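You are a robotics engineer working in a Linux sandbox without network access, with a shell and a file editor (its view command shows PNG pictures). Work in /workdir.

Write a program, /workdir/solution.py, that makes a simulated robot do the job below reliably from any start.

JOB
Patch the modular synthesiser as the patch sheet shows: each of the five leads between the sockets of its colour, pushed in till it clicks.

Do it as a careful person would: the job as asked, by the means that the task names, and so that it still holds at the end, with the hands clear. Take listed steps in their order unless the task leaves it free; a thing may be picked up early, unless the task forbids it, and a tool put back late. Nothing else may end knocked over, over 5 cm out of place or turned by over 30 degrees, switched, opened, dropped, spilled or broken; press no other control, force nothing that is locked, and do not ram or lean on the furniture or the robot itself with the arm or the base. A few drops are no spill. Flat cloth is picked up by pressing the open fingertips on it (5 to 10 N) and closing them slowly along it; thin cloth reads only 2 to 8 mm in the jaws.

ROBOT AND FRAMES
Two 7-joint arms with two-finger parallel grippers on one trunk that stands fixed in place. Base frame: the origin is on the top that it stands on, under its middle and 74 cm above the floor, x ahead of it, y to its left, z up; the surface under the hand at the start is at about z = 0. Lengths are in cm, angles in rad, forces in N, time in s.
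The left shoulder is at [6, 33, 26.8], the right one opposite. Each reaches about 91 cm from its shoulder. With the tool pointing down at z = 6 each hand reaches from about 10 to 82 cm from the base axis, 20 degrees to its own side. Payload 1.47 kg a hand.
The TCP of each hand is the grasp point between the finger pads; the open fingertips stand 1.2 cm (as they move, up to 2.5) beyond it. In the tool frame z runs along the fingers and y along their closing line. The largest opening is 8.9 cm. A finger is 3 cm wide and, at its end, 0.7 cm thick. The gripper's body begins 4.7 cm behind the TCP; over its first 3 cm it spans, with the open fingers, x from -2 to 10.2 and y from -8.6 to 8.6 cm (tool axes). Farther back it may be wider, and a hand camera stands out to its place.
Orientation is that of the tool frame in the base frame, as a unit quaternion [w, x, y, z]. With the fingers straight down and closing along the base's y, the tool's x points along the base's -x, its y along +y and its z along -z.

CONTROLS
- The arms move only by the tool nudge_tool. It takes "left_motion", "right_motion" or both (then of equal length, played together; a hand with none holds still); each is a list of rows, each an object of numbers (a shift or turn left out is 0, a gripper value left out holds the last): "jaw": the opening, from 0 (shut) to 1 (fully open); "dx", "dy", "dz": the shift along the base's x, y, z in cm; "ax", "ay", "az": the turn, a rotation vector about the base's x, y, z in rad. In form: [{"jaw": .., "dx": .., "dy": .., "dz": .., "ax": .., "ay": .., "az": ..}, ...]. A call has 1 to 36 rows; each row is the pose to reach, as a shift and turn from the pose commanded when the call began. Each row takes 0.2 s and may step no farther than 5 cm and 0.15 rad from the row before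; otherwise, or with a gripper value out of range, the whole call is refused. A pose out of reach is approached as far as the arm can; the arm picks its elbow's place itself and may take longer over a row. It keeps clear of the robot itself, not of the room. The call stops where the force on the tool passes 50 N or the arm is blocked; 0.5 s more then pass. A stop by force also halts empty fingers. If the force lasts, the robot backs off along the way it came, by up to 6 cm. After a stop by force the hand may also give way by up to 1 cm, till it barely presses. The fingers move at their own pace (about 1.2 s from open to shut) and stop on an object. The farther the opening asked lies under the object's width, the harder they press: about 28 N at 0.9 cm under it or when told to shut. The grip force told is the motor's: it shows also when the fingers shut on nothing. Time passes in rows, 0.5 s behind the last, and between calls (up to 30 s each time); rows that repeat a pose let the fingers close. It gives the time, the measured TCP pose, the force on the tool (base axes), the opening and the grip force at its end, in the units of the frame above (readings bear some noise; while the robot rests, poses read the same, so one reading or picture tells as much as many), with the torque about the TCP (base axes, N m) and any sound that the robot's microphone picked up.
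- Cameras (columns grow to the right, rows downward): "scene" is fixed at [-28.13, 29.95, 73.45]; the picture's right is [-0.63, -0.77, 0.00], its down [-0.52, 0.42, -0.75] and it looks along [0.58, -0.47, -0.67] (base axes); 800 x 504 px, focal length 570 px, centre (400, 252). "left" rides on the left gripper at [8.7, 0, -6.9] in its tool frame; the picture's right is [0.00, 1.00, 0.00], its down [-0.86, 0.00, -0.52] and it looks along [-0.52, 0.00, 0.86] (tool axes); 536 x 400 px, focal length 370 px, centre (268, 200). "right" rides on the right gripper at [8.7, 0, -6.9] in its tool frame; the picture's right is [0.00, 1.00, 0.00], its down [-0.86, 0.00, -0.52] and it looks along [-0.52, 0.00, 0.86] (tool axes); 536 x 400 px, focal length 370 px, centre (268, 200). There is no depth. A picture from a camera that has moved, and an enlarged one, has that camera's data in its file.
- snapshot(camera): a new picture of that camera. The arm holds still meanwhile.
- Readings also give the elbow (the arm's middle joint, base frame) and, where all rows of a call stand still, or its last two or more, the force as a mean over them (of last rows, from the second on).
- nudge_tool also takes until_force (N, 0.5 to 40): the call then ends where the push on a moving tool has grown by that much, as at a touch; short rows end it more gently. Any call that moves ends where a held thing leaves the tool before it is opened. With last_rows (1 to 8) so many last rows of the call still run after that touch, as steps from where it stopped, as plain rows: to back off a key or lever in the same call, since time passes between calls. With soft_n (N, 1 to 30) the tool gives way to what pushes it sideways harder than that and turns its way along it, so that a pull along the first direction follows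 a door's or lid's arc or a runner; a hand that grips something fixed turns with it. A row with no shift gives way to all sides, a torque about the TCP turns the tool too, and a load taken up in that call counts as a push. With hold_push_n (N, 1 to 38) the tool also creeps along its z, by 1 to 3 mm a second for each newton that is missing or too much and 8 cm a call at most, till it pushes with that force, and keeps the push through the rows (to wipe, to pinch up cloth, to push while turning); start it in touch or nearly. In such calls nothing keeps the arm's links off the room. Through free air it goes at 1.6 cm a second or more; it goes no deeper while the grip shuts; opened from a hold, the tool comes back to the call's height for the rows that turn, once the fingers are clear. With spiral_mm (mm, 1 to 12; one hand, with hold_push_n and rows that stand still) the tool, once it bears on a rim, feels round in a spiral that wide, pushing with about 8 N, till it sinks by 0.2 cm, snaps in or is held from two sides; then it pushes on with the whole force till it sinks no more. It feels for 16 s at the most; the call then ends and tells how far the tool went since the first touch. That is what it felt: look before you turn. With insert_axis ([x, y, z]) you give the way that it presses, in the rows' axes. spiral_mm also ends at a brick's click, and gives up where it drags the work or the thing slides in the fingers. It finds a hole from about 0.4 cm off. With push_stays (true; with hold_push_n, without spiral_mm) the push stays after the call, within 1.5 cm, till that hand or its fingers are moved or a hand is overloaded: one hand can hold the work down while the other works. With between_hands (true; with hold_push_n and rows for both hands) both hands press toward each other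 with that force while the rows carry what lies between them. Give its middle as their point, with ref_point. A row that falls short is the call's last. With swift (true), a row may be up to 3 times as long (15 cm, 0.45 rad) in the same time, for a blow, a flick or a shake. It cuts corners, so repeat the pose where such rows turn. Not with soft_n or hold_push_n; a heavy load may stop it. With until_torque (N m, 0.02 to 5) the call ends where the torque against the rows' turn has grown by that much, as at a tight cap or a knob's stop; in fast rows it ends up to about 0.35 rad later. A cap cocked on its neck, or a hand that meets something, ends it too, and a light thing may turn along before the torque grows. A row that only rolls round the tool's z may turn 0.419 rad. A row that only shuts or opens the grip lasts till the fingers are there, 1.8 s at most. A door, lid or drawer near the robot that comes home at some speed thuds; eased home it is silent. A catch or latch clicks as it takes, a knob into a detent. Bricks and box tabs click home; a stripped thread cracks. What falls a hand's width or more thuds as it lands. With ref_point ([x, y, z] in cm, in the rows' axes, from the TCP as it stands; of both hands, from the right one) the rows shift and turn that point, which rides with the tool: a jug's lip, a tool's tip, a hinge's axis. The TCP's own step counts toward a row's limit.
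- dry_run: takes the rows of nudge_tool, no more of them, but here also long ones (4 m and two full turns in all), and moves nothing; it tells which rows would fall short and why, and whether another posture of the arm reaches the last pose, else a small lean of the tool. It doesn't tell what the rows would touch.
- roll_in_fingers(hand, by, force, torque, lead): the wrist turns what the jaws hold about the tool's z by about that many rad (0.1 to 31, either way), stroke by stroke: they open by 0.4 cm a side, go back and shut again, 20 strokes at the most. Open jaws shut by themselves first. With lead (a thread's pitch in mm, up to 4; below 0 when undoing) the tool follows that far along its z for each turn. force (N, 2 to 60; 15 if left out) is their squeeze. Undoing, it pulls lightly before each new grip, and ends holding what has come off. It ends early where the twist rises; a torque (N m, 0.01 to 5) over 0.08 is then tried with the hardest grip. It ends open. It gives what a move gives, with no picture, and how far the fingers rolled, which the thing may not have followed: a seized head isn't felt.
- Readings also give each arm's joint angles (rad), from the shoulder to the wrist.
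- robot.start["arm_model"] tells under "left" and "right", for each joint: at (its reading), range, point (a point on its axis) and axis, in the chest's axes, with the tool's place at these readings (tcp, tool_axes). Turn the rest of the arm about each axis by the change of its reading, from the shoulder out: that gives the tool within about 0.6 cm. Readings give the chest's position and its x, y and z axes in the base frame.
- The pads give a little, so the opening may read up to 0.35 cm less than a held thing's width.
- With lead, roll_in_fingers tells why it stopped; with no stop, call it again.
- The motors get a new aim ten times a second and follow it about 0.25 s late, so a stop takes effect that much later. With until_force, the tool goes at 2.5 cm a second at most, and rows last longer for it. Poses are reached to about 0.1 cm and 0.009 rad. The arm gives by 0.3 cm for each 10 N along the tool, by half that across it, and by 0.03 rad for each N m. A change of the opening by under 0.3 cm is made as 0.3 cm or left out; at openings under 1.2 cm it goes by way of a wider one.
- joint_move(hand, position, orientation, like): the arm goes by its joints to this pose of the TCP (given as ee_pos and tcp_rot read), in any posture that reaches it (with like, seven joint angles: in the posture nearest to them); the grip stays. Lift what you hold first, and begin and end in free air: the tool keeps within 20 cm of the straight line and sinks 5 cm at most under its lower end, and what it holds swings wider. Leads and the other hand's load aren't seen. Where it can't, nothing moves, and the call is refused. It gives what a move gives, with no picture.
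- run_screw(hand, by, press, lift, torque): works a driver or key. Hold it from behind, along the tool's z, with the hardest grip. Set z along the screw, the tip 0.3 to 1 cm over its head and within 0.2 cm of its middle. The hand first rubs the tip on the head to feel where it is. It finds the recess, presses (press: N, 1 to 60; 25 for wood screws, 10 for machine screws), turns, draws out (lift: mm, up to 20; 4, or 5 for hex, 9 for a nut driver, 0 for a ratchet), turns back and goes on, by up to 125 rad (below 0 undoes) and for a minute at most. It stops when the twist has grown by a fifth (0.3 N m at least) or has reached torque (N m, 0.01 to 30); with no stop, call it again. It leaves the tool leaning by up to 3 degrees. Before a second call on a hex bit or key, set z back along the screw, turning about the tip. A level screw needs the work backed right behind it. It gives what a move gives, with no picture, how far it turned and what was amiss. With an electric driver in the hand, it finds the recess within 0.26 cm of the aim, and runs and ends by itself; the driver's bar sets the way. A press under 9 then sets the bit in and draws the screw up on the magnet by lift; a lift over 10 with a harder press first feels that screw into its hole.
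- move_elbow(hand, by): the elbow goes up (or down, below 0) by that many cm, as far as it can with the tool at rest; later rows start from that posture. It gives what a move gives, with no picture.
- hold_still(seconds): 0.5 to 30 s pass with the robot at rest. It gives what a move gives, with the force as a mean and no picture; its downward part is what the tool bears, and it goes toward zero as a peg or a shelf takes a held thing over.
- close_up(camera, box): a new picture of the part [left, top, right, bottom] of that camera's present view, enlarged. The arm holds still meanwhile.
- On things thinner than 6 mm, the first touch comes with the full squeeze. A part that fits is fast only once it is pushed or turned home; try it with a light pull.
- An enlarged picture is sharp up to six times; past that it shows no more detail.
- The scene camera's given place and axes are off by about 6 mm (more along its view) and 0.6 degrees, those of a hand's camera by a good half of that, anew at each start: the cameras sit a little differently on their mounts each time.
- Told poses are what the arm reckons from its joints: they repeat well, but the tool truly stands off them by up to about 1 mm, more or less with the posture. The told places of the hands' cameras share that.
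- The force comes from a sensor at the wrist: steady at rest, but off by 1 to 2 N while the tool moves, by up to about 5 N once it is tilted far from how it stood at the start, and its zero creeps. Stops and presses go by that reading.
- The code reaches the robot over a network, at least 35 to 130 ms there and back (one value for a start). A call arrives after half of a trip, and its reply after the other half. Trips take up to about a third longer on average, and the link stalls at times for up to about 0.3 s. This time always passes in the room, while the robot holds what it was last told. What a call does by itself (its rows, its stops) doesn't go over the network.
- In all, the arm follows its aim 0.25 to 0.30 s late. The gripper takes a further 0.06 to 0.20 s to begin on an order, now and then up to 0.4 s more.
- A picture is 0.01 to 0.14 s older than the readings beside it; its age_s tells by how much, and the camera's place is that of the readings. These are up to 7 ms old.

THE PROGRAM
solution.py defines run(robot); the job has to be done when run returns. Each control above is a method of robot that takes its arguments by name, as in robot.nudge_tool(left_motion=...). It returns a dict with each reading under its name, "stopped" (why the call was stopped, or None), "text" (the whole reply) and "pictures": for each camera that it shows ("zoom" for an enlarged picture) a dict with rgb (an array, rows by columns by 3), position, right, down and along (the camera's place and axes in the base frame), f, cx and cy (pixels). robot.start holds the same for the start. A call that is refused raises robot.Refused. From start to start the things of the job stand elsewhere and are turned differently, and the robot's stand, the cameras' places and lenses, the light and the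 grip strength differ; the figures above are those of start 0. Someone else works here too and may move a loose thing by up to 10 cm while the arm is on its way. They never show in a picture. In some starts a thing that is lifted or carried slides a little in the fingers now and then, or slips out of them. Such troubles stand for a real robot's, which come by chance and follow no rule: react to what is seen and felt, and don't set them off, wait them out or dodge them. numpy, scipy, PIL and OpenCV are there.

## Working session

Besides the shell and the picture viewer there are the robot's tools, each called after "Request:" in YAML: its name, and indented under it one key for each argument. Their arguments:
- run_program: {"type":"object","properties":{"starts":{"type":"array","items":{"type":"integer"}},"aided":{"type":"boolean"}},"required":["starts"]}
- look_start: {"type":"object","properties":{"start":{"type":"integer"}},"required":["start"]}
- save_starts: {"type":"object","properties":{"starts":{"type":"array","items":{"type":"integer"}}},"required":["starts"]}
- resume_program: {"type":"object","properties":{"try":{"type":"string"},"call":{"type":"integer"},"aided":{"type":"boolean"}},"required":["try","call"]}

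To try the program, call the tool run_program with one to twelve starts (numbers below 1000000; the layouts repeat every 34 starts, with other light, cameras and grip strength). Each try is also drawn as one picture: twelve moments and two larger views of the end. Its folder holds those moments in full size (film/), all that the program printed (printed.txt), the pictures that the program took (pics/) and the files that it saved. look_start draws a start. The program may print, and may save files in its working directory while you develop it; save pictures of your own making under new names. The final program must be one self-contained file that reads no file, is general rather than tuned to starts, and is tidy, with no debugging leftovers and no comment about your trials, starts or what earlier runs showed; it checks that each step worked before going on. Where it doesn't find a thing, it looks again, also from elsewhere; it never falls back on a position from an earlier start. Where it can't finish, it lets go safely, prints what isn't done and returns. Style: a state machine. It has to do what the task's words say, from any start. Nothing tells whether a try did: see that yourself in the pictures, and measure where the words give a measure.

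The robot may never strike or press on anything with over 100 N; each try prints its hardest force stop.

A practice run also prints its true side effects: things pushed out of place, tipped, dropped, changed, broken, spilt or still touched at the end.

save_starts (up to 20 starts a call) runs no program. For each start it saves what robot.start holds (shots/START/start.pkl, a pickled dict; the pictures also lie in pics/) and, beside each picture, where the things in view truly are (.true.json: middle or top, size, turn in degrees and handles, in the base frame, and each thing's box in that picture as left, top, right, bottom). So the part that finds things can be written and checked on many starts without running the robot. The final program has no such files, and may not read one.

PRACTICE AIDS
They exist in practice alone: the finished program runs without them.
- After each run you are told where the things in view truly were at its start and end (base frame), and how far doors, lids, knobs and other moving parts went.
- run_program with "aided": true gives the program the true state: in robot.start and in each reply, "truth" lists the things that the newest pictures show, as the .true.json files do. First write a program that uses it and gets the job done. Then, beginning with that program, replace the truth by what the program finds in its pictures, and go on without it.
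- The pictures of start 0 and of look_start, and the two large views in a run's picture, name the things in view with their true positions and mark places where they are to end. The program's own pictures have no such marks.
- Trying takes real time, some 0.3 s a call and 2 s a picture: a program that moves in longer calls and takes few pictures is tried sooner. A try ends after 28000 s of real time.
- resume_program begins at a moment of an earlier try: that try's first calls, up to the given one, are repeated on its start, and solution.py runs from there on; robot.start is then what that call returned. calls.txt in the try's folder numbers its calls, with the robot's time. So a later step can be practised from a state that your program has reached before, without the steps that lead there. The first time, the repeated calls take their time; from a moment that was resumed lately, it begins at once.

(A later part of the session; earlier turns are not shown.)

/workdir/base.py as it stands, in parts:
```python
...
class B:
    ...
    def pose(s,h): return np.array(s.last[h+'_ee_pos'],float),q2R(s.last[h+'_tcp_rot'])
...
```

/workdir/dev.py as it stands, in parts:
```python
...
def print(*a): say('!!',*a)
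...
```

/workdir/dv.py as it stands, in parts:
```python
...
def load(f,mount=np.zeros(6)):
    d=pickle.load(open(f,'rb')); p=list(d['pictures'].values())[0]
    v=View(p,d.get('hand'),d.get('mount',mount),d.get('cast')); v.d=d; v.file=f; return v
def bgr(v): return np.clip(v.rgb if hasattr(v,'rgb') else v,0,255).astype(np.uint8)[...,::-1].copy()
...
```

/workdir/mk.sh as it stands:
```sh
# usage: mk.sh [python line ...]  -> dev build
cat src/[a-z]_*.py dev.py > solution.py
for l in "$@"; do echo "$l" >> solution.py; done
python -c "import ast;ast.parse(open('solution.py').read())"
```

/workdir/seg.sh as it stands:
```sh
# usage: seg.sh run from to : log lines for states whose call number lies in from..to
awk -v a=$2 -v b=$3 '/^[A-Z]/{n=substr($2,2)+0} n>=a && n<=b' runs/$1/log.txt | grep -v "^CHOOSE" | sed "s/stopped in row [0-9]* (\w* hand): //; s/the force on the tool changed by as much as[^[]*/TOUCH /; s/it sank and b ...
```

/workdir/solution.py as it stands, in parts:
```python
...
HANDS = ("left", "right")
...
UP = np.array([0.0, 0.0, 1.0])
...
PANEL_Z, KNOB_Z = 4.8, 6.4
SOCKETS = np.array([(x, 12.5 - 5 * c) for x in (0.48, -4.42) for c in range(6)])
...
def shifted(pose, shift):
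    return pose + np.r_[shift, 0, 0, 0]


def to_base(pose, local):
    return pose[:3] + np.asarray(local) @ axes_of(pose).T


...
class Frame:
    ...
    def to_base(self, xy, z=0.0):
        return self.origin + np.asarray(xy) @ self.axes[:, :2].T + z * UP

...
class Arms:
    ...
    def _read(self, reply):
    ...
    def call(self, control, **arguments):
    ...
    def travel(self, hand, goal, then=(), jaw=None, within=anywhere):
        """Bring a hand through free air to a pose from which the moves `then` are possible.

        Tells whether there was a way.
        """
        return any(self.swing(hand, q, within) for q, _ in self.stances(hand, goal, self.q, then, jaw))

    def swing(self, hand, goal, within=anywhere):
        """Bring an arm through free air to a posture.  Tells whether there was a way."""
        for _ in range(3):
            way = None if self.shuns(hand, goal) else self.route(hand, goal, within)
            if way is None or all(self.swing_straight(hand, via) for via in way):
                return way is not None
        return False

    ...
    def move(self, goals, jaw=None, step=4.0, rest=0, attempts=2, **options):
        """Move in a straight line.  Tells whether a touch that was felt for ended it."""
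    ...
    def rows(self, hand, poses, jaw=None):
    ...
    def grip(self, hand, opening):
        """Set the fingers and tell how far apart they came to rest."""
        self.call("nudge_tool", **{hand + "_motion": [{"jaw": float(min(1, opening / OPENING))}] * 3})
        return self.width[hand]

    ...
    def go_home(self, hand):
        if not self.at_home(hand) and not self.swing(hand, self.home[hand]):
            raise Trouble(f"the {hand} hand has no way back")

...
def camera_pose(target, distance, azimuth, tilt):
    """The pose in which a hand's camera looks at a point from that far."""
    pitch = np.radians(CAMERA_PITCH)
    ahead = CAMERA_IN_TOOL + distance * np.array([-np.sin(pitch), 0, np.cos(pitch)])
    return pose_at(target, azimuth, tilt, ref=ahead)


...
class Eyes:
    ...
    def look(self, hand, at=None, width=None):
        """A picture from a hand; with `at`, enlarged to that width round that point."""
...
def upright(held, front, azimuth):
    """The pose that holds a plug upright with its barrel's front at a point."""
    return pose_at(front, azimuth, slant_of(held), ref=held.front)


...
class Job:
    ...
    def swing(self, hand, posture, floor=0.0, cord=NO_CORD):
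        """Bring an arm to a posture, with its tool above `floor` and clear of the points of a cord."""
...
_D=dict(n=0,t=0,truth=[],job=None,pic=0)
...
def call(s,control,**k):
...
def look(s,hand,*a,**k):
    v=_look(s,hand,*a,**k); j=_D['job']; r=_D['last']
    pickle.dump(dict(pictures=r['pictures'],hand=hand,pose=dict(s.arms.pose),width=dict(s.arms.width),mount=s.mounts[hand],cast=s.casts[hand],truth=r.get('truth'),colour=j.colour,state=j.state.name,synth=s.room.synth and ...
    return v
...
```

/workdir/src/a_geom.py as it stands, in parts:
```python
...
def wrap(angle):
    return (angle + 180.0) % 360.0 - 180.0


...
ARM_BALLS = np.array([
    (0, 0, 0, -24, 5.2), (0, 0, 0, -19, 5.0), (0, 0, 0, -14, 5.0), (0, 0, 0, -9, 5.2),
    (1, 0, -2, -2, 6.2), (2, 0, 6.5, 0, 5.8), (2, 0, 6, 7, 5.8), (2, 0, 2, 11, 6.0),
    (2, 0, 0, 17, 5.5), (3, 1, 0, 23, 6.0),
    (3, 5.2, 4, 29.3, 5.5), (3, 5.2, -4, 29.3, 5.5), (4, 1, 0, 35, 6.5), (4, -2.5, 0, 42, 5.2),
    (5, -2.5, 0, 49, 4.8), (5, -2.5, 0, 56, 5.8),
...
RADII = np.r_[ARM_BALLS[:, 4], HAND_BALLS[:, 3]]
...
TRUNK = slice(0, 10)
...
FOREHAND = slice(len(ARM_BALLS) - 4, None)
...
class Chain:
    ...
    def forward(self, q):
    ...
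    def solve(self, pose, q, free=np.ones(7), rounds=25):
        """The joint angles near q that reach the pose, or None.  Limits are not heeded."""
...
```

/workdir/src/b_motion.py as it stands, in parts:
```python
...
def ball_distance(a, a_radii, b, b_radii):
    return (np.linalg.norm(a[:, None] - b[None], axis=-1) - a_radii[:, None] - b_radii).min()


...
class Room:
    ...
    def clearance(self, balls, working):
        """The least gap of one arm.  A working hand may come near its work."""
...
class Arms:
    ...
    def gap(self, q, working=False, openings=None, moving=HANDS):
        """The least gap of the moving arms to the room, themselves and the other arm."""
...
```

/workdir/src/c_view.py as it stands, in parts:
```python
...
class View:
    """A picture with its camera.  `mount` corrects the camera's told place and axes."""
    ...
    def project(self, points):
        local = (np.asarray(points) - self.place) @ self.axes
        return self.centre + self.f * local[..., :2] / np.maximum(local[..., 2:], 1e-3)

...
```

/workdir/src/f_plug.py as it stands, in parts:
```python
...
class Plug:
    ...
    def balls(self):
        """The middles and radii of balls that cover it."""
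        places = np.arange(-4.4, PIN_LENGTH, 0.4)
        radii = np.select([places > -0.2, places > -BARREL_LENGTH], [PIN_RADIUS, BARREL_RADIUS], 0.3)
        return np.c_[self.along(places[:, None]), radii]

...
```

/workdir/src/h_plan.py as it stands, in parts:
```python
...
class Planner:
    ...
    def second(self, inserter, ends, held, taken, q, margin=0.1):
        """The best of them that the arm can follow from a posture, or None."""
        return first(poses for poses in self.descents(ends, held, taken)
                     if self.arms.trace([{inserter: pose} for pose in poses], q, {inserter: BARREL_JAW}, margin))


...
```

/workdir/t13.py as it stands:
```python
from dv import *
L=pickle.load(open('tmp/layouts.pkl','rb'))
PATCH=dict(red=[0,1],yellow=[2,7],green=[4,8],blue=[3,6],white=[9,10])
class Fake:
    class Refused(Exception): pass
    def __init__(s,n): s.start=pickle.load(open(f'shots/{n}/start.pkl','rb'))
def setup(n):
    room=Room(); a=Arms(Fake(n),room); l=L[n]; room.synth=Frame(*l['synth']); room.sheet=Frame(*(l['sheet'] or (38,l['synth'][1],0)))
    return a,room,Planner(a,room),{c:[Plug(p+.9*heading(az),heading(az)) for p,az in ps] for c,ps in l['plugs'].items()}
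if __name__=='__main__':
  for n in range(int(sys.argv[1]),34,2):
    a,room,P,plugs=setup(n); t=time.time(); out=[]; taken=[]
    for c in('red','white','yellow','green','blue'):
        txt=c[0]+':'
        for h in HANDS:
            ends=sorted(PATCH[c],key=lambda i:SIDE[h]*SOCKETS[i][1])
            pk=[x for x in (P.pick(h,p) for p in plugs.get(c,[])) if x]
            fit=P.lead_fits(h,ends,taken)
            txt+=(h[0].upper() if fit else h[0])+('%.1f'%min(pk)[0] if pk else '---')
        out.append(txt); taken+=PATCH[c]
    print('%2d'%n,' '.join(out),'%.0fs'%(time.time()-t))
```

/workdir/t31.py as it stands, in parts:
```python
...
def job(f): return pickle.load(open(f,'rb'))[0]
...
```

View /workdir/tmp/a.png

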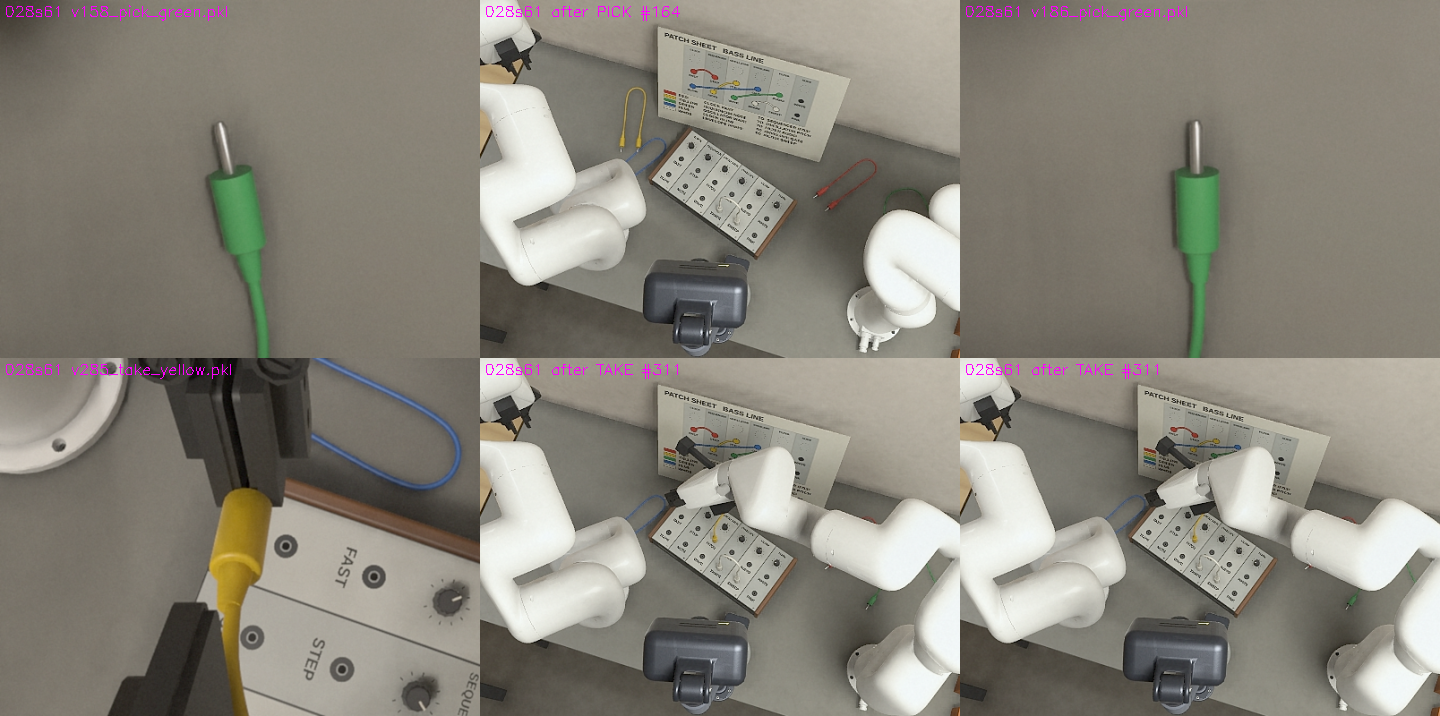

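```bash
cd /workdir && grep -A4 "^PICK #155" runs/028_start61/log.txt | cut -c1-250; sed -n '159,163p;311,320p' runs/028_start61/calls.txt | tr '\n' ';'; grep -h -B3 "^!! PICK: the .* does not hold" runs/02[3-8]*/log.txt | grep -c "stopped"; grep -h -A3 "^PICK" runs/02[3-8]*/log.txt | grep "stopped" | sed 's/the force on the tool changed by as much as[^[]*//' | cut -c1-150 | head -20; python - <<'EOF'
from t31 import *
j=job('runs/028_start61/job311.pk'); a=j.arms; h=j.inserter
print(a.pose[h],a.q[h],a.width,j.held.front,j.held.axis)
P=j.plan.second(h,j.ends,j.held,j.seated,a.q); print(P and np.array(P))
q=dict(a.q); s=a.pose[h]
for k in np.linspace(0,1,9):
    q[h]=a.chain[h].solve(s+(np.r_[P[0][:3],s[3]+wrap(P[0][3]-s[3]),P[0][4:]]-s)*k,q[h]); print(q[h],'%.1f'%a.gap(q,True,None,[h]))
print(P[0][3]-s[3])
EOF
```

```text
PICK #155 t=273 real=458 green right ['pin', (0, 0)]
   #158 refine_lying 0.98 [ 28.02 -45.82   0.59] [-0.66 -0.75 -0.01] err [ 0.02 -0.04  0.  ] tilt 89/90
   #161 stopped in row 8 (right hand): the force on the tool changed by as much as  [] [('right', [26.94, -47.16, 3.13], [0.0, 0.3, 0.2], 1.95)] 
!! PICK: the right hand does not hold the green plug
RECOVER #164 t=286 real=471 green right 
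159 279.5 s nudge_tool;160 281.9 s nudge_tool;161 284.0 s nudge_tool;162 284.8 s nudge_tool;163 286.4 s nudge_tool;311 509.2 s snapshot;312 512.3 s nudge_tool;313 513.7 s nudge_tool;314 513.8 s snapshot;315 516.2 s nudge_tool;316 517.0 s nudge_tool;317 517.0 s snapshot;8
   #72 stopped in row 6 (right hand): [] [('right', [29.6, -32.98, 3.26], [0.0, -0.1, 0.1], 1.96)] 
   #222 stopped in row 9 (left hand): [] [('left', [27.03, 17.91, 2.89], [0.0, -0.7, 1.6], 1.99)] 
   #240 stopped in row 6 (right hand): [] [('right', [19.34, 16.08, 3.49], [0.3, 0.7, 0.6], 2.0)] 
   #59 stopped in row 3 (right hand): [] [('right', [9.01, -8.77, 11.38], [0.2, 0.0, -0.4], 0.36)] 
   #97 stopped in row 4 (right hand): [] [('right', [9.8, -8.64, 12.76], [0.3, 0.0, -0.7], 0.31)] 
   #397 stopped in row 4 (right hand): [] [('right', [29.42, -29.8, 3.62], [-0.1, 1.0, 0.3], 1.97)] 
   #333 stopped in row 4 (right hand): [] [('right', [8.1, -10.8, 12.16], [0.6, -0.1, -0.3], 0.35)] 
   #394 stopped in row 8 (right hand): [] [('right', [12.04, -12.27, 18.51], [0.3, 0.2, 0.0], 0.32)] 
   #395 stopped in row 10 (right hand): [] [('right', [8.62, -12.32, 6.76], [-0.4, 0.5, 3.2], 0.32)] 
   #158 stopped in row 5 (right hand): [] [('right', [29.38, -29.92, 3.52], [-0.1, 0.0, 0.1], 1.96)] 
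   #389 stopped in row 8 (right hand): [] [('right', [11.46, -8.76, 17.34], [0.7, -0.4, -2.0], 0.32)] 
   #476 stopped in row 4 (right hand): the held thing left the tool; the commanded  [] [('right', [9.54, -13.1, 13.62], [0.5, 0.0, 0.2], 0.0)] 
!! PICK: stopped in row 4 (right hand): the held thing left the tool; the commanded pose is now the measured one
   #257 stopped in row 8 (left hand): [] [('left', [12.57, 11.58, 17.18], [1.4, -1.3, -3.9], 0.36)] 
   #316 stopped in row 6 (right hand): [] [('right', [11.92, 11.04, 14.38], [1.4, -0.7, -2.4], 0.33)] 
   #363 stopped in row 8 (left hand): [] [('left', [13.08, 13.63, 17.68], [0.4, -0.6, -1.6], 0.36)] 
   #395 stopped in row 8 (left hand): [] [('left', [24.88, 19.33, 2.87], [0.8, -0.1, 1.4], 1.97)] 
   #212 stopped in row 5 (right hand): [] [('right', [23.94, -47.23, 5.32], [-0.2, 0.4, -0.3], 1.95)] 
   #243 stopped in row 5 (right hand): [] [('right', [24.01, -47.22, 5.33], [0.2, 0.1, 0.0], 1.95)] 
   #230 stopped in row 6 (left hand): [] [('left', [19.87, 14.5, 14.88], [-0.2, -0.1, -0.2], 0.37)] 
[  24.44   18.39   25.85 -311.47  -32.16  -33.74] [ 1.15 -0.08  0.01  2.28  1.06  0.47 -0.72] {'left': 2.01, 'right': 1.19} [0.08 0.   3.09] [0.25 0.   0.97]
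[[21.39 17.67 20.81 75.07 14.62  0.  ]
 [21.39 17.67 14.81 75.07 14.62  0.  ]
 [21.39 17.67  7.81 75.07 14.62  0.  ]
 [22.03 20.09 11.81 75.07 14.62  0.  ]
 [22.03 20.09 25.81 75.07 14.62  0.  ]]
[ 1.15 -0.08  0.01  2.28  1.06  0.47 -0.72] 7.4
[ 1.13 -0.05  0.01  2.23  0.82  0.56 -0.51] 7.2
[ 1.12 -0.01  0.02  2.16  0.63  0.67 -0.35] 6.7
[ 1.12  0.04  0.02  2.07  0.48  0.79 -0.23] 6.0
[ 1.12  0.1   0.03  1.97  0.35  0.93 -0.14] 5.3
[ 1.14  0.17  0.03  1.86  0.24  1.06 -0.08] 4.5
[ 1.17  0.26  0.04  1.74  0.15  1.2  -0.04] 3.8
[ 1.2   0.34  0.05  1.62  0.06  1.34 -0.02] 3.1
[ 1.24  0.43  0.05  1.49 -0.03  1.47 -0.02] 2.5
386.5397206819323
```

```bash
cd /workdir && ls runs/028_start61/*.pkl | sed 's/.*\/v//;s/.pkl//' | tr '\n' ' ' | cut -c1-900; bash seg.sh 028_start61 120 156 170 | head; bash seg.sh 027_start61 200 246 170 | head -20;  python sc.py 028s61:v175 028s61:v177 028s61:v179 027s61:215 028s61:192 028s61:155
```

```text
009_survey_None 011_survey_None 013_survey_None 015_survey_None 017_survey_None 019_survey_None 021_survey_None 023_survey_None 025_survey_None 031_survey_None 033_survey_None 035_survey_None 037_survey_None 039_survey_None 041_survey_None 044_survey_None 048_pick_white 063_catch_white 065_catch_white 067_catch_white 074_insert_first_white 078_insert_first_white 084_insert_first_white 099_insert_first_white 108_take_white 110_take_white 120_insert_second_white 124_insert_second_white 137_insert_second_white 145_clear_green 158_pick_green 176_search_green 178_search_green 180_search_green 186_pick_green 204_search_green 206_search_green 208_search_green 214_pick_yellow 229_catch_yellow 231_catch_yellow 233_catch_yellow 240_insert_first_yellow 244_insert_first_yellow 248_insert_first_yellow 259_insert_first_yellow 274_insert_first_yellow 283_take_yellow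 285_take_yellow 302_take_yellow 304_
CLEAR #140 t=235 green right ['barrel', (0, -38)]
   #145 refine_lying 0.91 [ 15.64 -27.61   0.65] [-0.79 -0.61  0.04] err [0.05 0.03 0.02] tilt 92/90
PICK #155 t=273 green right ['pin', (0, 0)]
   #158 refine_lying 0.98 [ 28.02 -45.82   0.59] [-0.66 -0.75 -0.01] err [ 0.02 -0.04  0.  ] tilt 89/90
   #161 TOUCH 'right', [26.94, -47.16, 3.13], [0.0, 0.3, 0.2], 1.95)] 
!! PICK: the right hand does not hold the green plug
PICK #207 t=361 green right ['pin', (0, 0)]
   #210 refine_lying 0.97 [ 25.07 -45.9    0.59] [-0.65 -0.76 -0.01] err [ 0.06 -0.02 -0.  ] tilt 89/90
   #212 TOUCH 'right', [23.94, -47.23, 5.32], [-0.2, 0.4, -0.3], 1.95)] 
!! PICK: something is in the way of the plug
RECOVER #213 t=369 green right 
SEARCH #219 t=378 green right 
   [22.91  8.53  0.  ] -19.205799729910378 set() {'red': [([30.0, -14.0],), ([27.0, -17.0],)], 'yellow': [([29.0, 32.0], 'blue'), ([28.0, 36.0],)], 'green': [([18.0, -27.
PICK #238 t=408 green right ['pin', (0, 0)]
   #241 refine_lying 0.96 [ 25.08 -45.9    0.57] [-0.65 -0.76 -0.02] err [ 0.06 -0.02 -0.01] tilt 89/90
   #243 TOUCH 'right', [24.01, -47.22, 5.33], [0.2, 0.1, 0.0], 1.95)] 
!! PICK: something is in the way of the plug
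RECOVER #244 t=417 green right 
```

View /workdir/tmp/a.png

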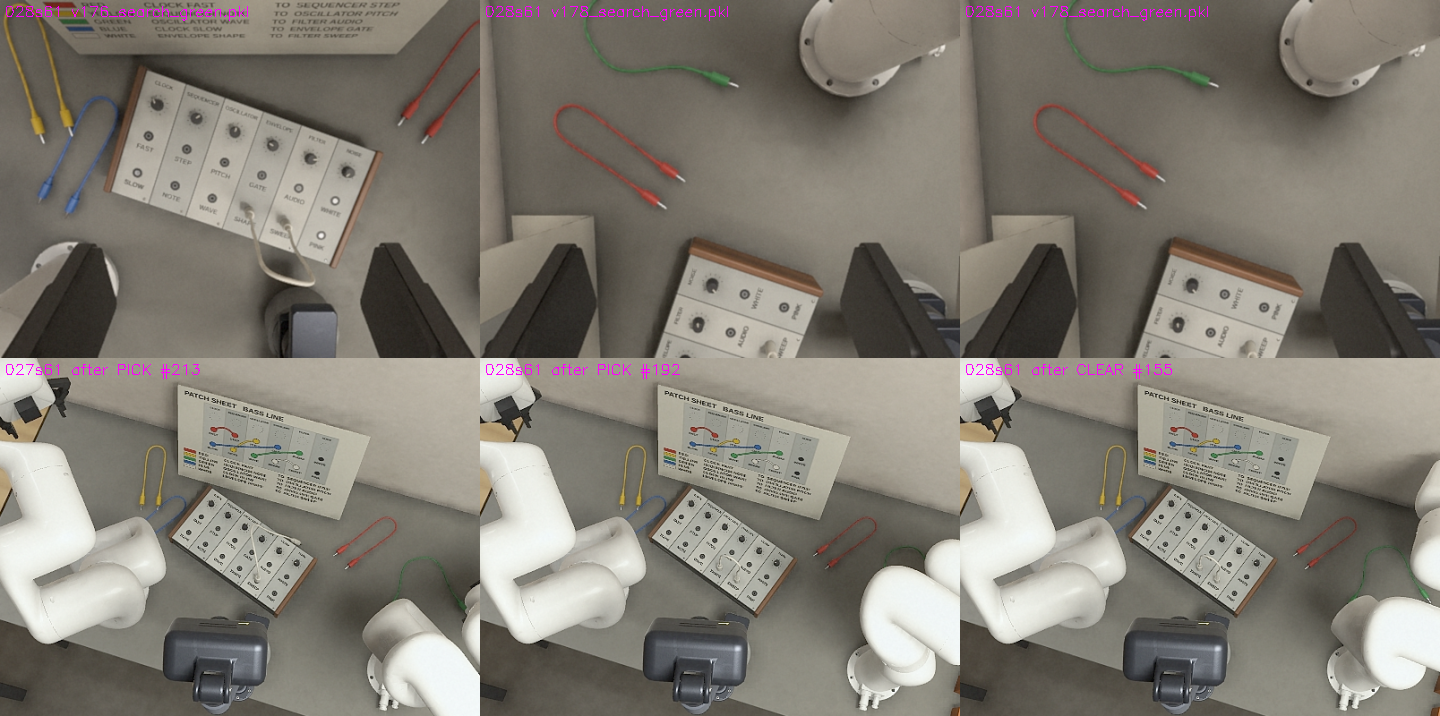

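```bash
cd /workdir && cat > x3.py <<'EOF'
def run(robot):
    _D['log']=open('log.txt','w'); _D['t0']=time.time(); print=_print
    j,_=pickle.load(open('/workdir/runs/028_start61/job155.pk','rb')); a=j.arms; a.robot=robot; a._read(robot.start); _D['job']=j
    a.move({h: shifted(a.pose[h], (-8 * (a.pose[h][0] > 25), 0, 7)) for h in HANDS})
    for h in HANDS: a.go_home(h)
    h='right'; e,part,ang,post=j.target
    a.travel(h,camera_pose([20,-54,0],40,-90,0)); j.eyes.look(h)
    a.grip(h,2); j.swing(h,post)
    st=lambda r:print(a.pose[h].round(2),a.q[h],a.force[h],r)
    for P in ((26.94,-47.16,2.7,-131,0,0),(23.94,-47.23,2.7,-131,0,0)):
        P=np.array(P); a.move({h:shifted(P,5.5*UP)}); st('')
        for k in range(3): r=a.move({h:shifted(P,1.2*UP)},step=1.0,until_force=4,attempts=0); st(r)
        for k in range(2): r=a.move({h:P},step=.15,until_force=3,attempts=0); st(r)
        a.call('snapshot',camera='scene'); a.move({h:shifted(P,12*UP)})
    k,_=pickle.load(open('/workdir/runs/028_start61/job311.pk','rb'))
    a.swing(h,k.arms.q[h]); st('')
    P=k.plan.second(h,k.ends,k.held,k.seated,k.arms.q)
    for p in P[:2]:
        a.move({h:p},step=2.0,attempts=0); st(p); print(_D['last']['text'][:200])
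    a.call('snapshot',camera='scene')
EOF
bash mk.sh && cat x3.py >> solution.py
```

```text
(no output)
```

Request:
run_program:
  starts: [61]
  aided: true

```text
start 61: the program ran to its end; ended at 48 s after 34 calls; force stops 0; side effects: none; picture: runs/033_start61/film.png
truly, at the start (base frame, cm): red mini lead middle [36.9, -21.2, 0.3]; red mini plug middle [30.6, -14.1, 0.6], turned -125.0 degrees; red mini plug middle [28.2, -17.6, 0.6], turned -125.0 degrees; yellow mini lead middle [38.0, 36.4, 0.3]; yellow mini plug middle [28.5, 36.2, 0.6], turned -76.0 degrees; yellow mini plug middle [29.5, 32.2, 0.6], turned -77.0 degrees; green mini lead middle [22.1, -20.0, 0.3]; green mini plug middle [13.8, -23.8, 0.6], turned -53.0 degrees; green mini plug middle [16.3, -27.1, 0.6], turned -53.0 degrees; blue mini lead middle [26.7, 29.9, 0.3]; blue mini plug middle [17.6, 32.6, 0.6], turned -120.0 degrees; white mini lead middle [39.6, 57.2, 0.3]; white mini plug middle [30.3, 55.9, 0.6], turned -69.0 degrees; white mini plug middle [31.8, 51.9, 0.6], turned -69.0 degrees; patch sheet middle [43.4, 9.0, 14.7], turned -90.0 degrees; oscillator knob middle [27.9, 9.4, 5.5], turned to 150.0 degrees (shut 0.0, open 300.0)
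truly, at the end (base frame, cm): red mini lead middle [36.9, -21.2, 0.3]; red mini plug middle [30.6, -14.1, 0.6], turned -125.0 degrees; red mini plug middle [28.2, -17.6, 0.6], turned -125.0 degrees; yellow mini lead middle [38.0, 36.4, 0.3]; yellow mini plug middle [28.5, 36.2, 0.6], turned -76.0 degrees; yellow mini plug middle [29.5, 32.2, 0.6], turned -77.0 degrees; green mini lead middle [22.1, -20.0, 0.3]; green mini plug middle [13.8, -23.8, 0.6], turned -53.0 degrees; green mini plug middle [16.3, -27.1, 0.6], turned -53.0 degrees; blue mini lead middle [26.7, 29.9, 0.3]; white mini lead middle [39.6, 57.2, 0.3]; white mini plug middle [30.3, 55.9, 0.6], turned -69.0 degrees; white mini plug middle [31.8, 51.9, 0.6], turned -69.0 degrees; sequencer knob middle [29.6, 14.1, 5.5], turned to 190.0 degrees (shut 0.0, open 300.0); clock knob middle [31.2, 18.8, 5.5], turned to 110.0 degrees (shut 0.0, open 300.0); oscillator knob middle [27.9, 9.4, 5.5], turned to 150.0 degrees (shut 0.0, open 300.0)
truly, parts that move: oscillator knob turns from 0 (shut) to 300 (open) degrees: 150 at the start, 150 to 150 on the way, 150 at the end; envelope knob turns from 0 (shut) to 300 (open) degrees: 70 at the start, 70 to 70 on the way, 70 at the end; noise knob turns from 0 (shut) to 300 (open) degrees: 0 at the start, 0 to 0 on the way, 0 at the end; filter knob turns from 0 (shut) to 300 (open) degrees: 220 at the start, 220 to 220 on the way, 220 at the end; sequencer knob turns from 0 (shut) to 300 (open) degrees: 190 at the start, 190 to 190 on the way, 190 at the end; clock knob turns from 0 (shut) to 300 (open) degrees: 110 at the start, 110 to 110 on the way, 110 at the end
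[  26.92  -47.11    8.24 -850.97   -0.26   -0.01] [-1.13 -0.6   0.66  2.96  0.53  0.75  1.32] [0.  0.  0.5] 
[  26.93  -47.18    3.87 -850.97    0.26    0.01] [-1.17 -0.37  0.73  2.99  0.54  0.5   1.32] [0.2 0.3 0.3] False
[  26.93  -47.17    3.88 -850.97    0.31   -0.14] [-1.17 -0.37  0.73  2.99  0.55  0.5   1.32] [0.2 0.4 0.2] False
[  26.94  -47.17    3.88 -850.97   -0.16    0.2 ] [-1.18 -0.37  0.74  2.99  0.53  0.5   1.34] [0.1 0.3 0.5] False
[  26.98  -47.22    3.25 -851.07   -0.27    0.25] [-1.19 -0.33  0.75  2.99  0.52  0.46  1.35] [-0.1  0.4  0.9] True
[  26.99  -47.17    3.21 -850.97   -0.36    0.04] [-1.19 -0.33  0.76  2.99  0.52  0.45  1.35] [0.1 0.4 0.2] True
[  23.92  -47.17    8.11 -851.07    0.25    0.27] [-1.11 -0.7   0.58  3.03  0.52  0.8   1.26] [-0.2 -0.1 -0.1] 
[  23.97  -47.27    5.35 -851.07    0.2     0.16] [-1.12 -0.55  0.62  3.06  0.55  0.63  1.25] [-0.2  0.4  0.7] True
[  24.01  -47.32    5.32 -851.23   -0.05   -0.1 ] [-1.11 -0.55  0.62  3.06  0.55  0.62  1.26] [ 0.   0.4 -0.2] True
[  24.05  -47.34    5.31 -851.07   -0.09   -0.21] [-1.11 -0.55  0.62  3.06  0.55  0.62  1.26] [0.4 0.5 1.6] True
[  24.03  -47.34    5.32 -851.07   -0.09   -0.21] [-1.11 -0.55  0.62  3.06  0.55  0.62  1.26] [0.5 0.1 0.2] True
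[  24.02  -47.29    5.31 -851.07   -0.14   -0.31] [-1.11 -0.56  0.62  3.06  0.55  0.62  1.26] [ 0.4 -0.3  0.7] True
[  24.53   18.35   25.82 -671.6   -31.74  -34.05] [ 1.12 -0.08  0.03  2.28  1.06  0.48 -0.72] [0.2 0.  0.7] 
[  21.36   17.7    20.84 -644.75   14.31    0.13] [ 1.26  0.43  0.03  1.5  -0.02  1.46 -0.02] [ 0.4 -0.1 -0.3] [21.39 17.67 20.81 75.07 14.62  0.  ]
time: 46.8
left_ee_pos: [25.0, 49.98, 40.02]
left_tcp_rot: [-0.001, 0.924, 0.382, 0.0]
left_wrist_force: [0.1, 0.2, 0.1]
left_moment: [-0.02, 0.02, 0.02]
left_grip_width: 8.88
left_grip_force: 0.0
lef
[  21.41   17.65   14.87 -644.65   14.6    -0.09] [ 1.25  0.48  0.04  1.6  -0.03  1.32 -0.02] [0.3 0.1 0.1] [21.39 17.67 14.81 75.07 14.62  0.  ]
time: 48.2
left_ee_pos: [25.0, 49.98, 40.02]
left_tcp_rot: [-0.001, 0.924, 0.382, 0.0]
left_wrist_force: [0.1, 0.2, -0.1]
left_moment: [-0.01, 0.02, 0.02]
left_grip_width: 8.88
left_grip_force: 0.0
le
```

```bash
cd /workdir && ls runs/033_start61/pics | grep png | tr '\n' ' '; python - <<'EOF'
from t31 import *
fs=sorted(glob.glob('runs/033_start61/pics/*.png'))
ims=[cv2.imread(f) for f in fs if not f.split('/')[-1].startswith('000')]
cv2.imwrite('tmp/a.png',np.hstack([cv2.resize(i,(int(i.shape[1]*380/i.shape[0]),380)) for i in ims[:1]+[x for x in ims if x.shape[1]==800][:2]]))
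j=job('runs/028_start61/job155.pk'); a=j.arms; c=a.chain['right']
print(ARM_BALLS, FOREHAND, TRUNK)
for q in([-1.19,-0.33,0.76,2.99,0.52,0.45,1.35],[-1.11,-0.56,0.62,3.06,0.55,0.62,1.26]):
    b=c.balls(np.array(q),2); D=np.linalg.norm(b[FOREHAND][:,None]-b[TRUNK],axis=-1)-RADII[FOREHAND][:,None]-RADII[TRUNK]
    i,k=np.unravel_index(D.argmin(),D.shape); print(D.min(),i,k,b[FOREHAND][i],b[TRUNK][k],a.gap({'right':np.array(q)},True))
EOF
```

```text
000_left.png 000_right.png 000_scene.png 009_right.png 020_scene.png 029_scene.png 041_scene.png [[  0.    0.    0.  -24.    5.2]
 [  0.    0.    0.  -19.    5. ]
 [  0.    0.    0.  -14.    5. ]
 [  0.    0.    0.   -9.    5.2]
 [  1.    0.   -2.   -2.    6.2]
 [  2.    0.    6.5   0.    5.8]
 [  2.    0.    6.    7.    5.8]
 [  2.    0.    2.   11.    6. ]
 [  2.    0.    0.   17.    5.5]
 [  3.    1.    0.   23.    6. ]
 [  3.    5.2   4.   29.3   5.5]
 [  3.    5.2  -4.   29.3   5.5]
 [  4.    1.    0.   35.    6.5]
 [  4.   -2.5   0.   42.    5.2]
 [  5.   -2.5   0.   49.    4.8]
 [  5.   -2.5   0.   56.    5.8]
 [  5.   -2.5   2.5  63.6   4.8]
 [  5.   -2.5  -2.5  63.6   4.8]
 [  6.  -10.1   0.   64.    5. ]
 [  6.  -10.1   0.   69.5   4.6]] slice(16, None, None) slice(0, 10, None)
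4.0208825097821554 1 5 [ 20.6  -42.4   27.81] [ 12.04 -30.58  26.79] 2.8208825097821553
3.1218595311427153 1 5 [ 17.92 -41.98  30.01] [ 11.83 -30.11  26.79] 1.9218595311427153
```

View /workdir/tmp/a.png

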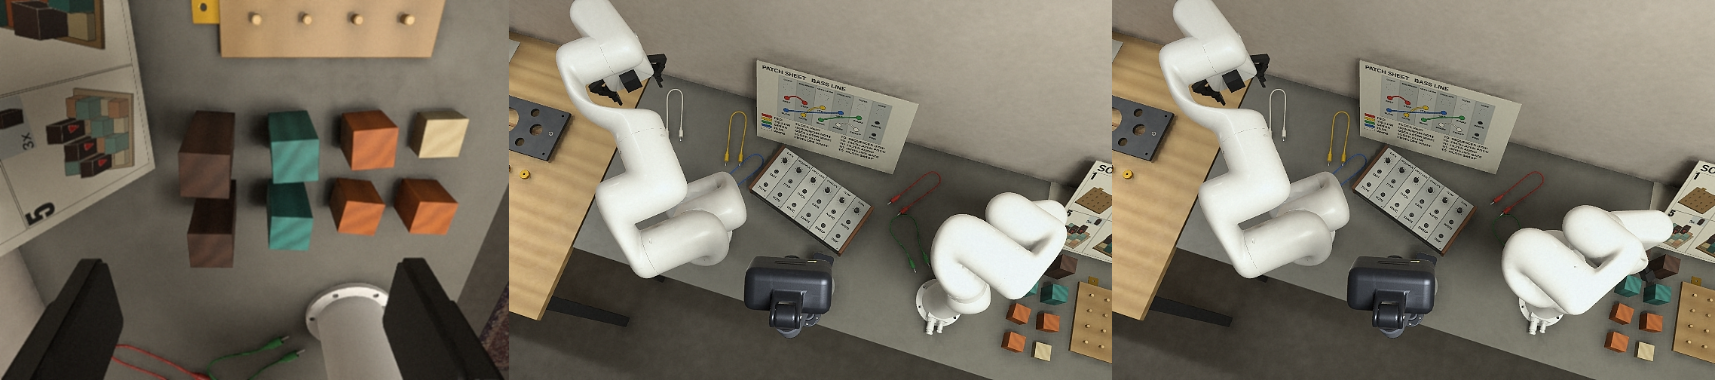

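```bash
cd /workdir && cat > t75.py <<'EOF'
from t13 import *
def top(n,k=4.5):
    st=pickle.load(open(f'shots/{n}/start.pkl','rb')); v=View(st['pictures']['scene'],None,np.zeros(6),None); sy=L[n]['synth'][1]
    X,Y=np.meshgrid(np.arange(52,-6,-1/k),np.arange(85,-85,-1/k),indexing='ij')
    px=v.project(np.stack([X,Y+sy,0*X],-1).reshape(-1,3)).reshape(*X.shape,2).astype(np.float32)
    im=cv2.remap(bgr(v),px[...,0],px[...,1],cv2.INTER_LINEAR); im=(255*(im/255.)**.7).astype(np.uint8)
    for y in(-60,-50,50,60): cv2.line(im,(int((85-y)*k),0),(int((85-y)*k),999),(255,0,255) if abs(y)==50 else (255,255,0),1)
    cv2.putText(im,'%d y%.0f'%(n,sy),(4,20),0,.7,(0,255,255),2); return im
ims=[top(n) for n in eval(sys.argv[1])]
cv2.imwrite('tmp/a.png',np.vstack([np.hstack(ims[i:i+2]) for i in range(0,len(ims),2)]))
print([(n,round(L[n]['synth'][1]),round(min(p[1] for ps in L[n]['plugs'].values() for p,_ in ps)-L[n]['synth'][1]),round(max(p[1] for ps in L[n]['plugs'].values() for p,_ in ps)-L[n]['synth'][1])) for n in range(34)])
EOF
python t75.py "[27,16,0,1,2,3,12,24]"
```

```text
[(0, -21, -27, 33), (1, -7, -43, 43), (2, 1, -31, 42), (3, 4, -36, 38), (4, -1, -25, 47), (5, -2, -26, 39), (6, -11, -30, 48), (7, -23, -33, 43), (8, -6, -38, 49), (9, -10, -27, 47), (10, -12, -34, 44), (11, -9, -35, 45), (12, 10, -36, 45), (13, -4, -40, 41), (14, -11, -36, 45), (15, -3, -34, 46), (16, -1, -34, 43), (17, -14, -34, 46), (18, -7, -36, 49), (19, 10, -33, 44), (20, -20, -41, 44), (21, -10, -37, 46), (22, -11, -26, 35), (23, -2, -38, 49), (24, -25, -25, 51), (25, -2, -26, 48), (26, -13, -35, 47), (27, 8, -35, 48), (28, -11, -34, 35), (29, 0, -34, 46), (30, 4, -36, 48), (31, -10, -34, 47), (32, -9, -35, 43), (33, -23, -24, 47)]
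```

View /workdir/tmp/a.png

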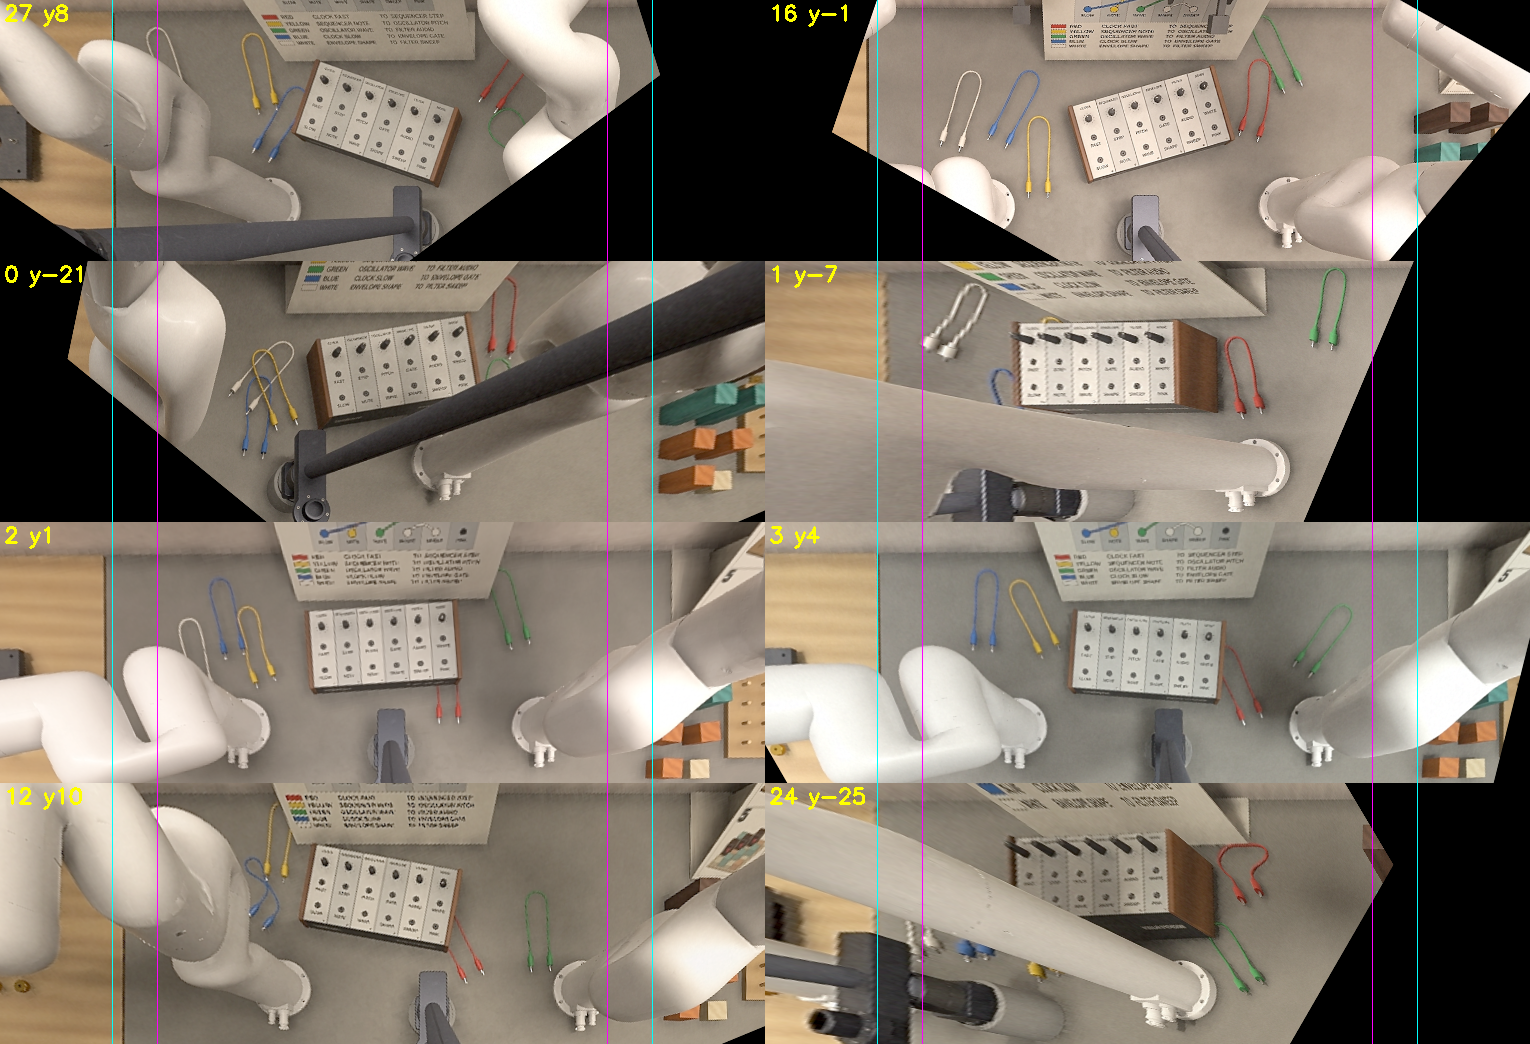

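```bash
cd /workdir && cat > x3.py <<'EOF'
def run(robot):
    _D['log']=open('log.txt','w'); _D['t0']=time.time(); print=_print
    j,_=pickle.load(open('/workdir/runs/028_start61/job311.pk','rb')); a=j.arms; q=a.q['right']; h='right'; P=j.plan.second(h,j.ends,j.held,j.seated,a.q); a.robot=robot; a._read(robot.start); _D['job']=j
    a.move({h: shifted(a.pose[h], (-8 * (a.pose[h][0] > 25), 0, 7)) for h in HANDS})
    for h in HANDS: a.go_home(h)
    a.grip('left',2); a.grip(h,1.2)
    st=lambda r:print(a.pose[h].round(2),a.q[h],a.force[h],r,'gap %.1f'%a.gap(a.q,True),[l[:300] for l in _D['last']['text'].split('\n') if not re.match('time|left_|right_|chest',l)])
    a.swing(h,q)
    spot=j.room.synth.to_base(SOCKETS[j.ends[1]]-(1.4,0),PANEL_Z); G=upright(j.held,spot+2.6*UP,P[0][3])
    for p in P[:2]+[G,G,shifted(G,-1*UP)]:
        try: r=a.call('dry_run',right_motion=a.rows(h,[p])); print('DRY',r['text'][:300])
        except Exception as e: print(e)
        a.move({h:p},step=1.5,attempts=0); st(p)
    a.call('snapshot',camera='scene')
EOF
bash mk.sh && cat x3.py >> solution.py
```

```text
(no output)
```

Request:
run_program:
  starts: [61]

```text
start 61: the program ran to its end; ended at 29 s after 22 calls; force stops 0; side effects: none; picture: runs/034_start61/film.png
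truly, at the start (base frame, cm): red mini lead middle [36.9, -21.2, 0.3]; red mini plug middle [30.6, -14.1, 0.6], turned -125.0 degrees; red mini plug middle [28.2, -17.6, 0.6], turned -125.0 degrees; yellow mini lead middle [38.0, 36.4, 0.3]; yellow mini plug middle [28.5, 36.2, 0.6], turned -76.0 degrees; yellow mini plug middle [29.5, 32.2, 0.6], turned -77.0 degrees; green mini lead middle [22.1, -20.0, 0.3]; green mini plug middle [13.8, -23.8, 0.6], turned -53.0 degrees; green mini plug middle [16.3, -27.1, 0.6], turned -53.0 degrees; blue mini lead middle [26.7, 29.9, 0.3]; blue mini plug middle [17.6, 32.6, 0.6], turned -120.0 degrees; white mini lead middle [39.6, 57.2, 0.3]; white mini plug middle [30.3, 55.9, 0.6], turned -69.0 degrees; white mini plug middle [31.8, 51.9, 0.6], turned -69.0 degrees; patch sheet middle [43.4, 9.0, 14.7], turned -90.0 degrees; oscillator knob middle [27.9, 9.4, 5.5], turned to 150.0 degrees (shut 0.0, open 300.0)
truly, at the end (base frame, cm): red mini lead middle [36.9, -21.2, 0.3]; red mini plug middle [30.6, -14.1, 0.6], turned -125.0 degrees; red mini plug middle [28.2, -17.6, 0.6], turned -125.0 degrees; yellow mini lead middle [38.0, 36.4, 0.3]; yellow mini plug middle [28.5, 36.2, 0.6], turned -76.0 degrees; green mini plug middle [13.8, -23.8, 0.6], turned -53.0 degrees; green mini plug middle [16.3, -27.1, 0.6], turned -53.0 degrees; blue mini lead middle [26.7, 29.9, 0.3]; white mini lead middle [39.6, 57.2, 0.3]; white mini plug middle [30.3, 55.9, 0.6], turned -69.0 degrees; white mini plug middle [31.8, 51.9, 0.6], turned -69.0 degrees; sequencer knob middle [29.6, 14.1, 5.5], turned to 190.0 degrees (shut 0.0, open 300.0); oscillator knob middle [27.9, 9.4, 5.5], turned to 150.0 degrees (shut 0.0, open 300.0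); modular synthesiser middle [22.9, 8.4, 2.6], turned -109.0 degrees; envelope knob middle [26.3, 4.6, 5.5], turned to 70.0 degrees (shut 0.0, open 300.0); filter knob middle [24.6, -0.1, 5.5], turned to 220.0 degrees (shut 0.0, open 300.0)
truly, parts that move: oscillator knob turns from 0 (shut) to 300 (open) degrees: 150 at the start, 150 to 150 on the way, 150 at the end; envelope knob turns from 0 (shut) to 300 (open) degrees: 70 at the start, 70 to 70 on the way, 70 at the end; noise knob turns from 0 (shut) to 300 (open) degrees: 0 at the start, 0 to 0 on the way, 0 at the end; filter knob turns from 0 (shut) to 300 (open) degrees: 220 at the start, 220 to 220 on the way, 220 at the end; sequencer knob turns from 0 (shut) to 300 (open) degrees: 190 at the start, 190 to 190 on the way, 190 at the end; clock knob turns from 0 (shut) to 300 (open) degrees: 110 at the start, 110 to 110 on the way, 110 at the end
DRY every row is in reach
[  21.42   17.61   20.91 -284.9    14.33   -0.01] [ 1.26  0.43  0.02  1.5  -0.02  1.47 -0.02] [ 0.6 -0.2  0.5] [21.39 17.67 20.81 75.07 14.62  0.  ] gap 2.6 ["right joints allow a turn about the tool's z of: [3.491, -0.524]"]
DRY every row is in reach
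[  21.37   17.68   14.77 -284.84   14.57    0.1 ] [ 1.25  0.48  0.03  1.6  -0.02  1.32 -0.02] [-0.2 -0.1  0.2] [21.39 17.67 14.81 75.07 14.62  0.  ] gap 2.5 ["right joints allow a turn about the tool's z of: [3.491, -0.873]"]
DRY right hand would fall short: row 1 (row 1: the arm would meet the other arm; short by 0.6 cm and 0.0 rad; no clear posture reaches the last pose from here; it does with the tool turned by [0.07, 0.244, -0.07] rad about the base axes)
[  20.18   18.13   10.96 -285.     14.82    0.07] [ 1.26  0.53  0.04  1.64 -0.03  1.24  0.01] [0.2 0.2 0.2] [20.07 18.14 10.41 75.07 14.62  0.  ] gap 0.7 ['right hand out of reach, approached as far as the arm can: row 4 (row 4: the arm would meet the other arm; short by 0.6 cm and 0.0 rad)', "right joints allow a turn about the tool's z of: [3.491, -3.665]"]
DRY right hand would fall short: row 1 (row 1: the arm would meet the other arm; short by 0.5 cm and 0.0 rad; no clear posture reaches the last pose from here; it does with the tool turned by [0.07, 0.244, -0.07] rad about the base axes)
[  20.17   18.08   10.87 -285.     14.82    0.07] [ 1.26  0.53  0.04  1.64 -0.03  1.23  0.01] [0.2 0.2 0.1] [20.07 18.14 10.41 75.07 14.62  0.  ] gap 0.7 ['right hand out of reach, approached as far as the arm can: row 1 (row 1: the arm would meet the other arm; short by 0.5 cm and 0.0 rad)', "right joints allow a turn about the tool's z of: [3.316, -3.665]"]
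DRY right hand would fall short: row 1 (row 1: the arm would meet the other arm; short by 1.5 cm and 0.0 rad; no clear posture reaches the last pose from here; it does with the tool turned by [0.07, 0.244, -0.07] rad about the base axes)
[  20.18   18.11   10.91 -285.01   14.73    0.14] [ 1.26  0.53  0.04  1.64 -0.03  1.23  0.01] [ 0.2 -0.1  0. ] [20.07 18.14  9.41 75.07 14.62  0.  ] gap 0.8 ['right hand out of reach, approached as far as the arm can: row 1 (row 1: the arm would meet the other arm; short by 1.5 cm and 0.0 rad)', "right joints allow a turn about the tool's z of: [3.316, -3.665]"]
```

```bash
cd /workdir && python - <<'EOF'
from t31 import *
j=job('runs/028_start61/job311.pk'); a=j.arms
q=dict(left=a.home['left'],right=np.array([1.26,0.53,0.04,1.64,-0.03,1.23,0.01])); print(a.home)
B={h:a.chain[h].balls(q[h],2) for h in HANDS}
print('room',a.room.clearance(B['right'],True))
D=np.linalg.norm(B['right'][:,None]-B['left'],axis=-1)-RADII[:,None]-RADII
for f in np.argsort(D.ravel())[:6]:
    i,k=np.unravel_index(f,D.shape); print('%.1f'%D[i,k],i,k,B['right'][i],B['left'][k])
for az in(-1.2,-.8,-.4,0,.4,.8,1.2):
    ql=a.home['left']+np.array([az,0,0,0,0,0,0]); b=a.chain['left'].balls(ql,2)
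    print(az,'%.1f'%ball_distance(B['right'],RADII,b,RADII),a.chain['left'].forward(ql)[0])
EOF
```

```text
{'left': array([-0.73, -0.71,  0.  ,  2.15, -0.  ,  1.7 ,  0.06]), 'right': array([-0.73, -0.71,  0.  ,  2.15,  0.  ,  1.7 ,  0.06])}
room 3.810081555059642
6.8 19 4 [21.91 22.6  28.84] [ 7.34 31.51 24.79]
7.0 20 4 [21.63 21.42 24.26] [ 7.34 31.51 24.79]
8.0 18 4 [22.25 23.96 34.15] [ 7.34 31.51 24.79]
8.2 21 4 [21.38 20.43 20.39] [ 7.34 31.51 24.79]
8.9 23 4 [18.69 20.38 17.47] [ 7.34 31.51 24.79]
9.9 25 4 [23.   26.26 19.  ] [ 7.34 31.51 24.79]
-1.2 -0.3 [-2.95 56.86 40.  ]
-0.8 3.2 [ 7.05 58.47 40.  ]
-0.4 6.7 [16.88 56.05 40.  ]
0 6.8 [25. 50. 40.]
0.4 7.1 [30.12 41.26 40.  ]
0.8 5.4 [31.44 31.22 40.  ]
1.2 1.0 [28.74 21.46 40.  ]
```

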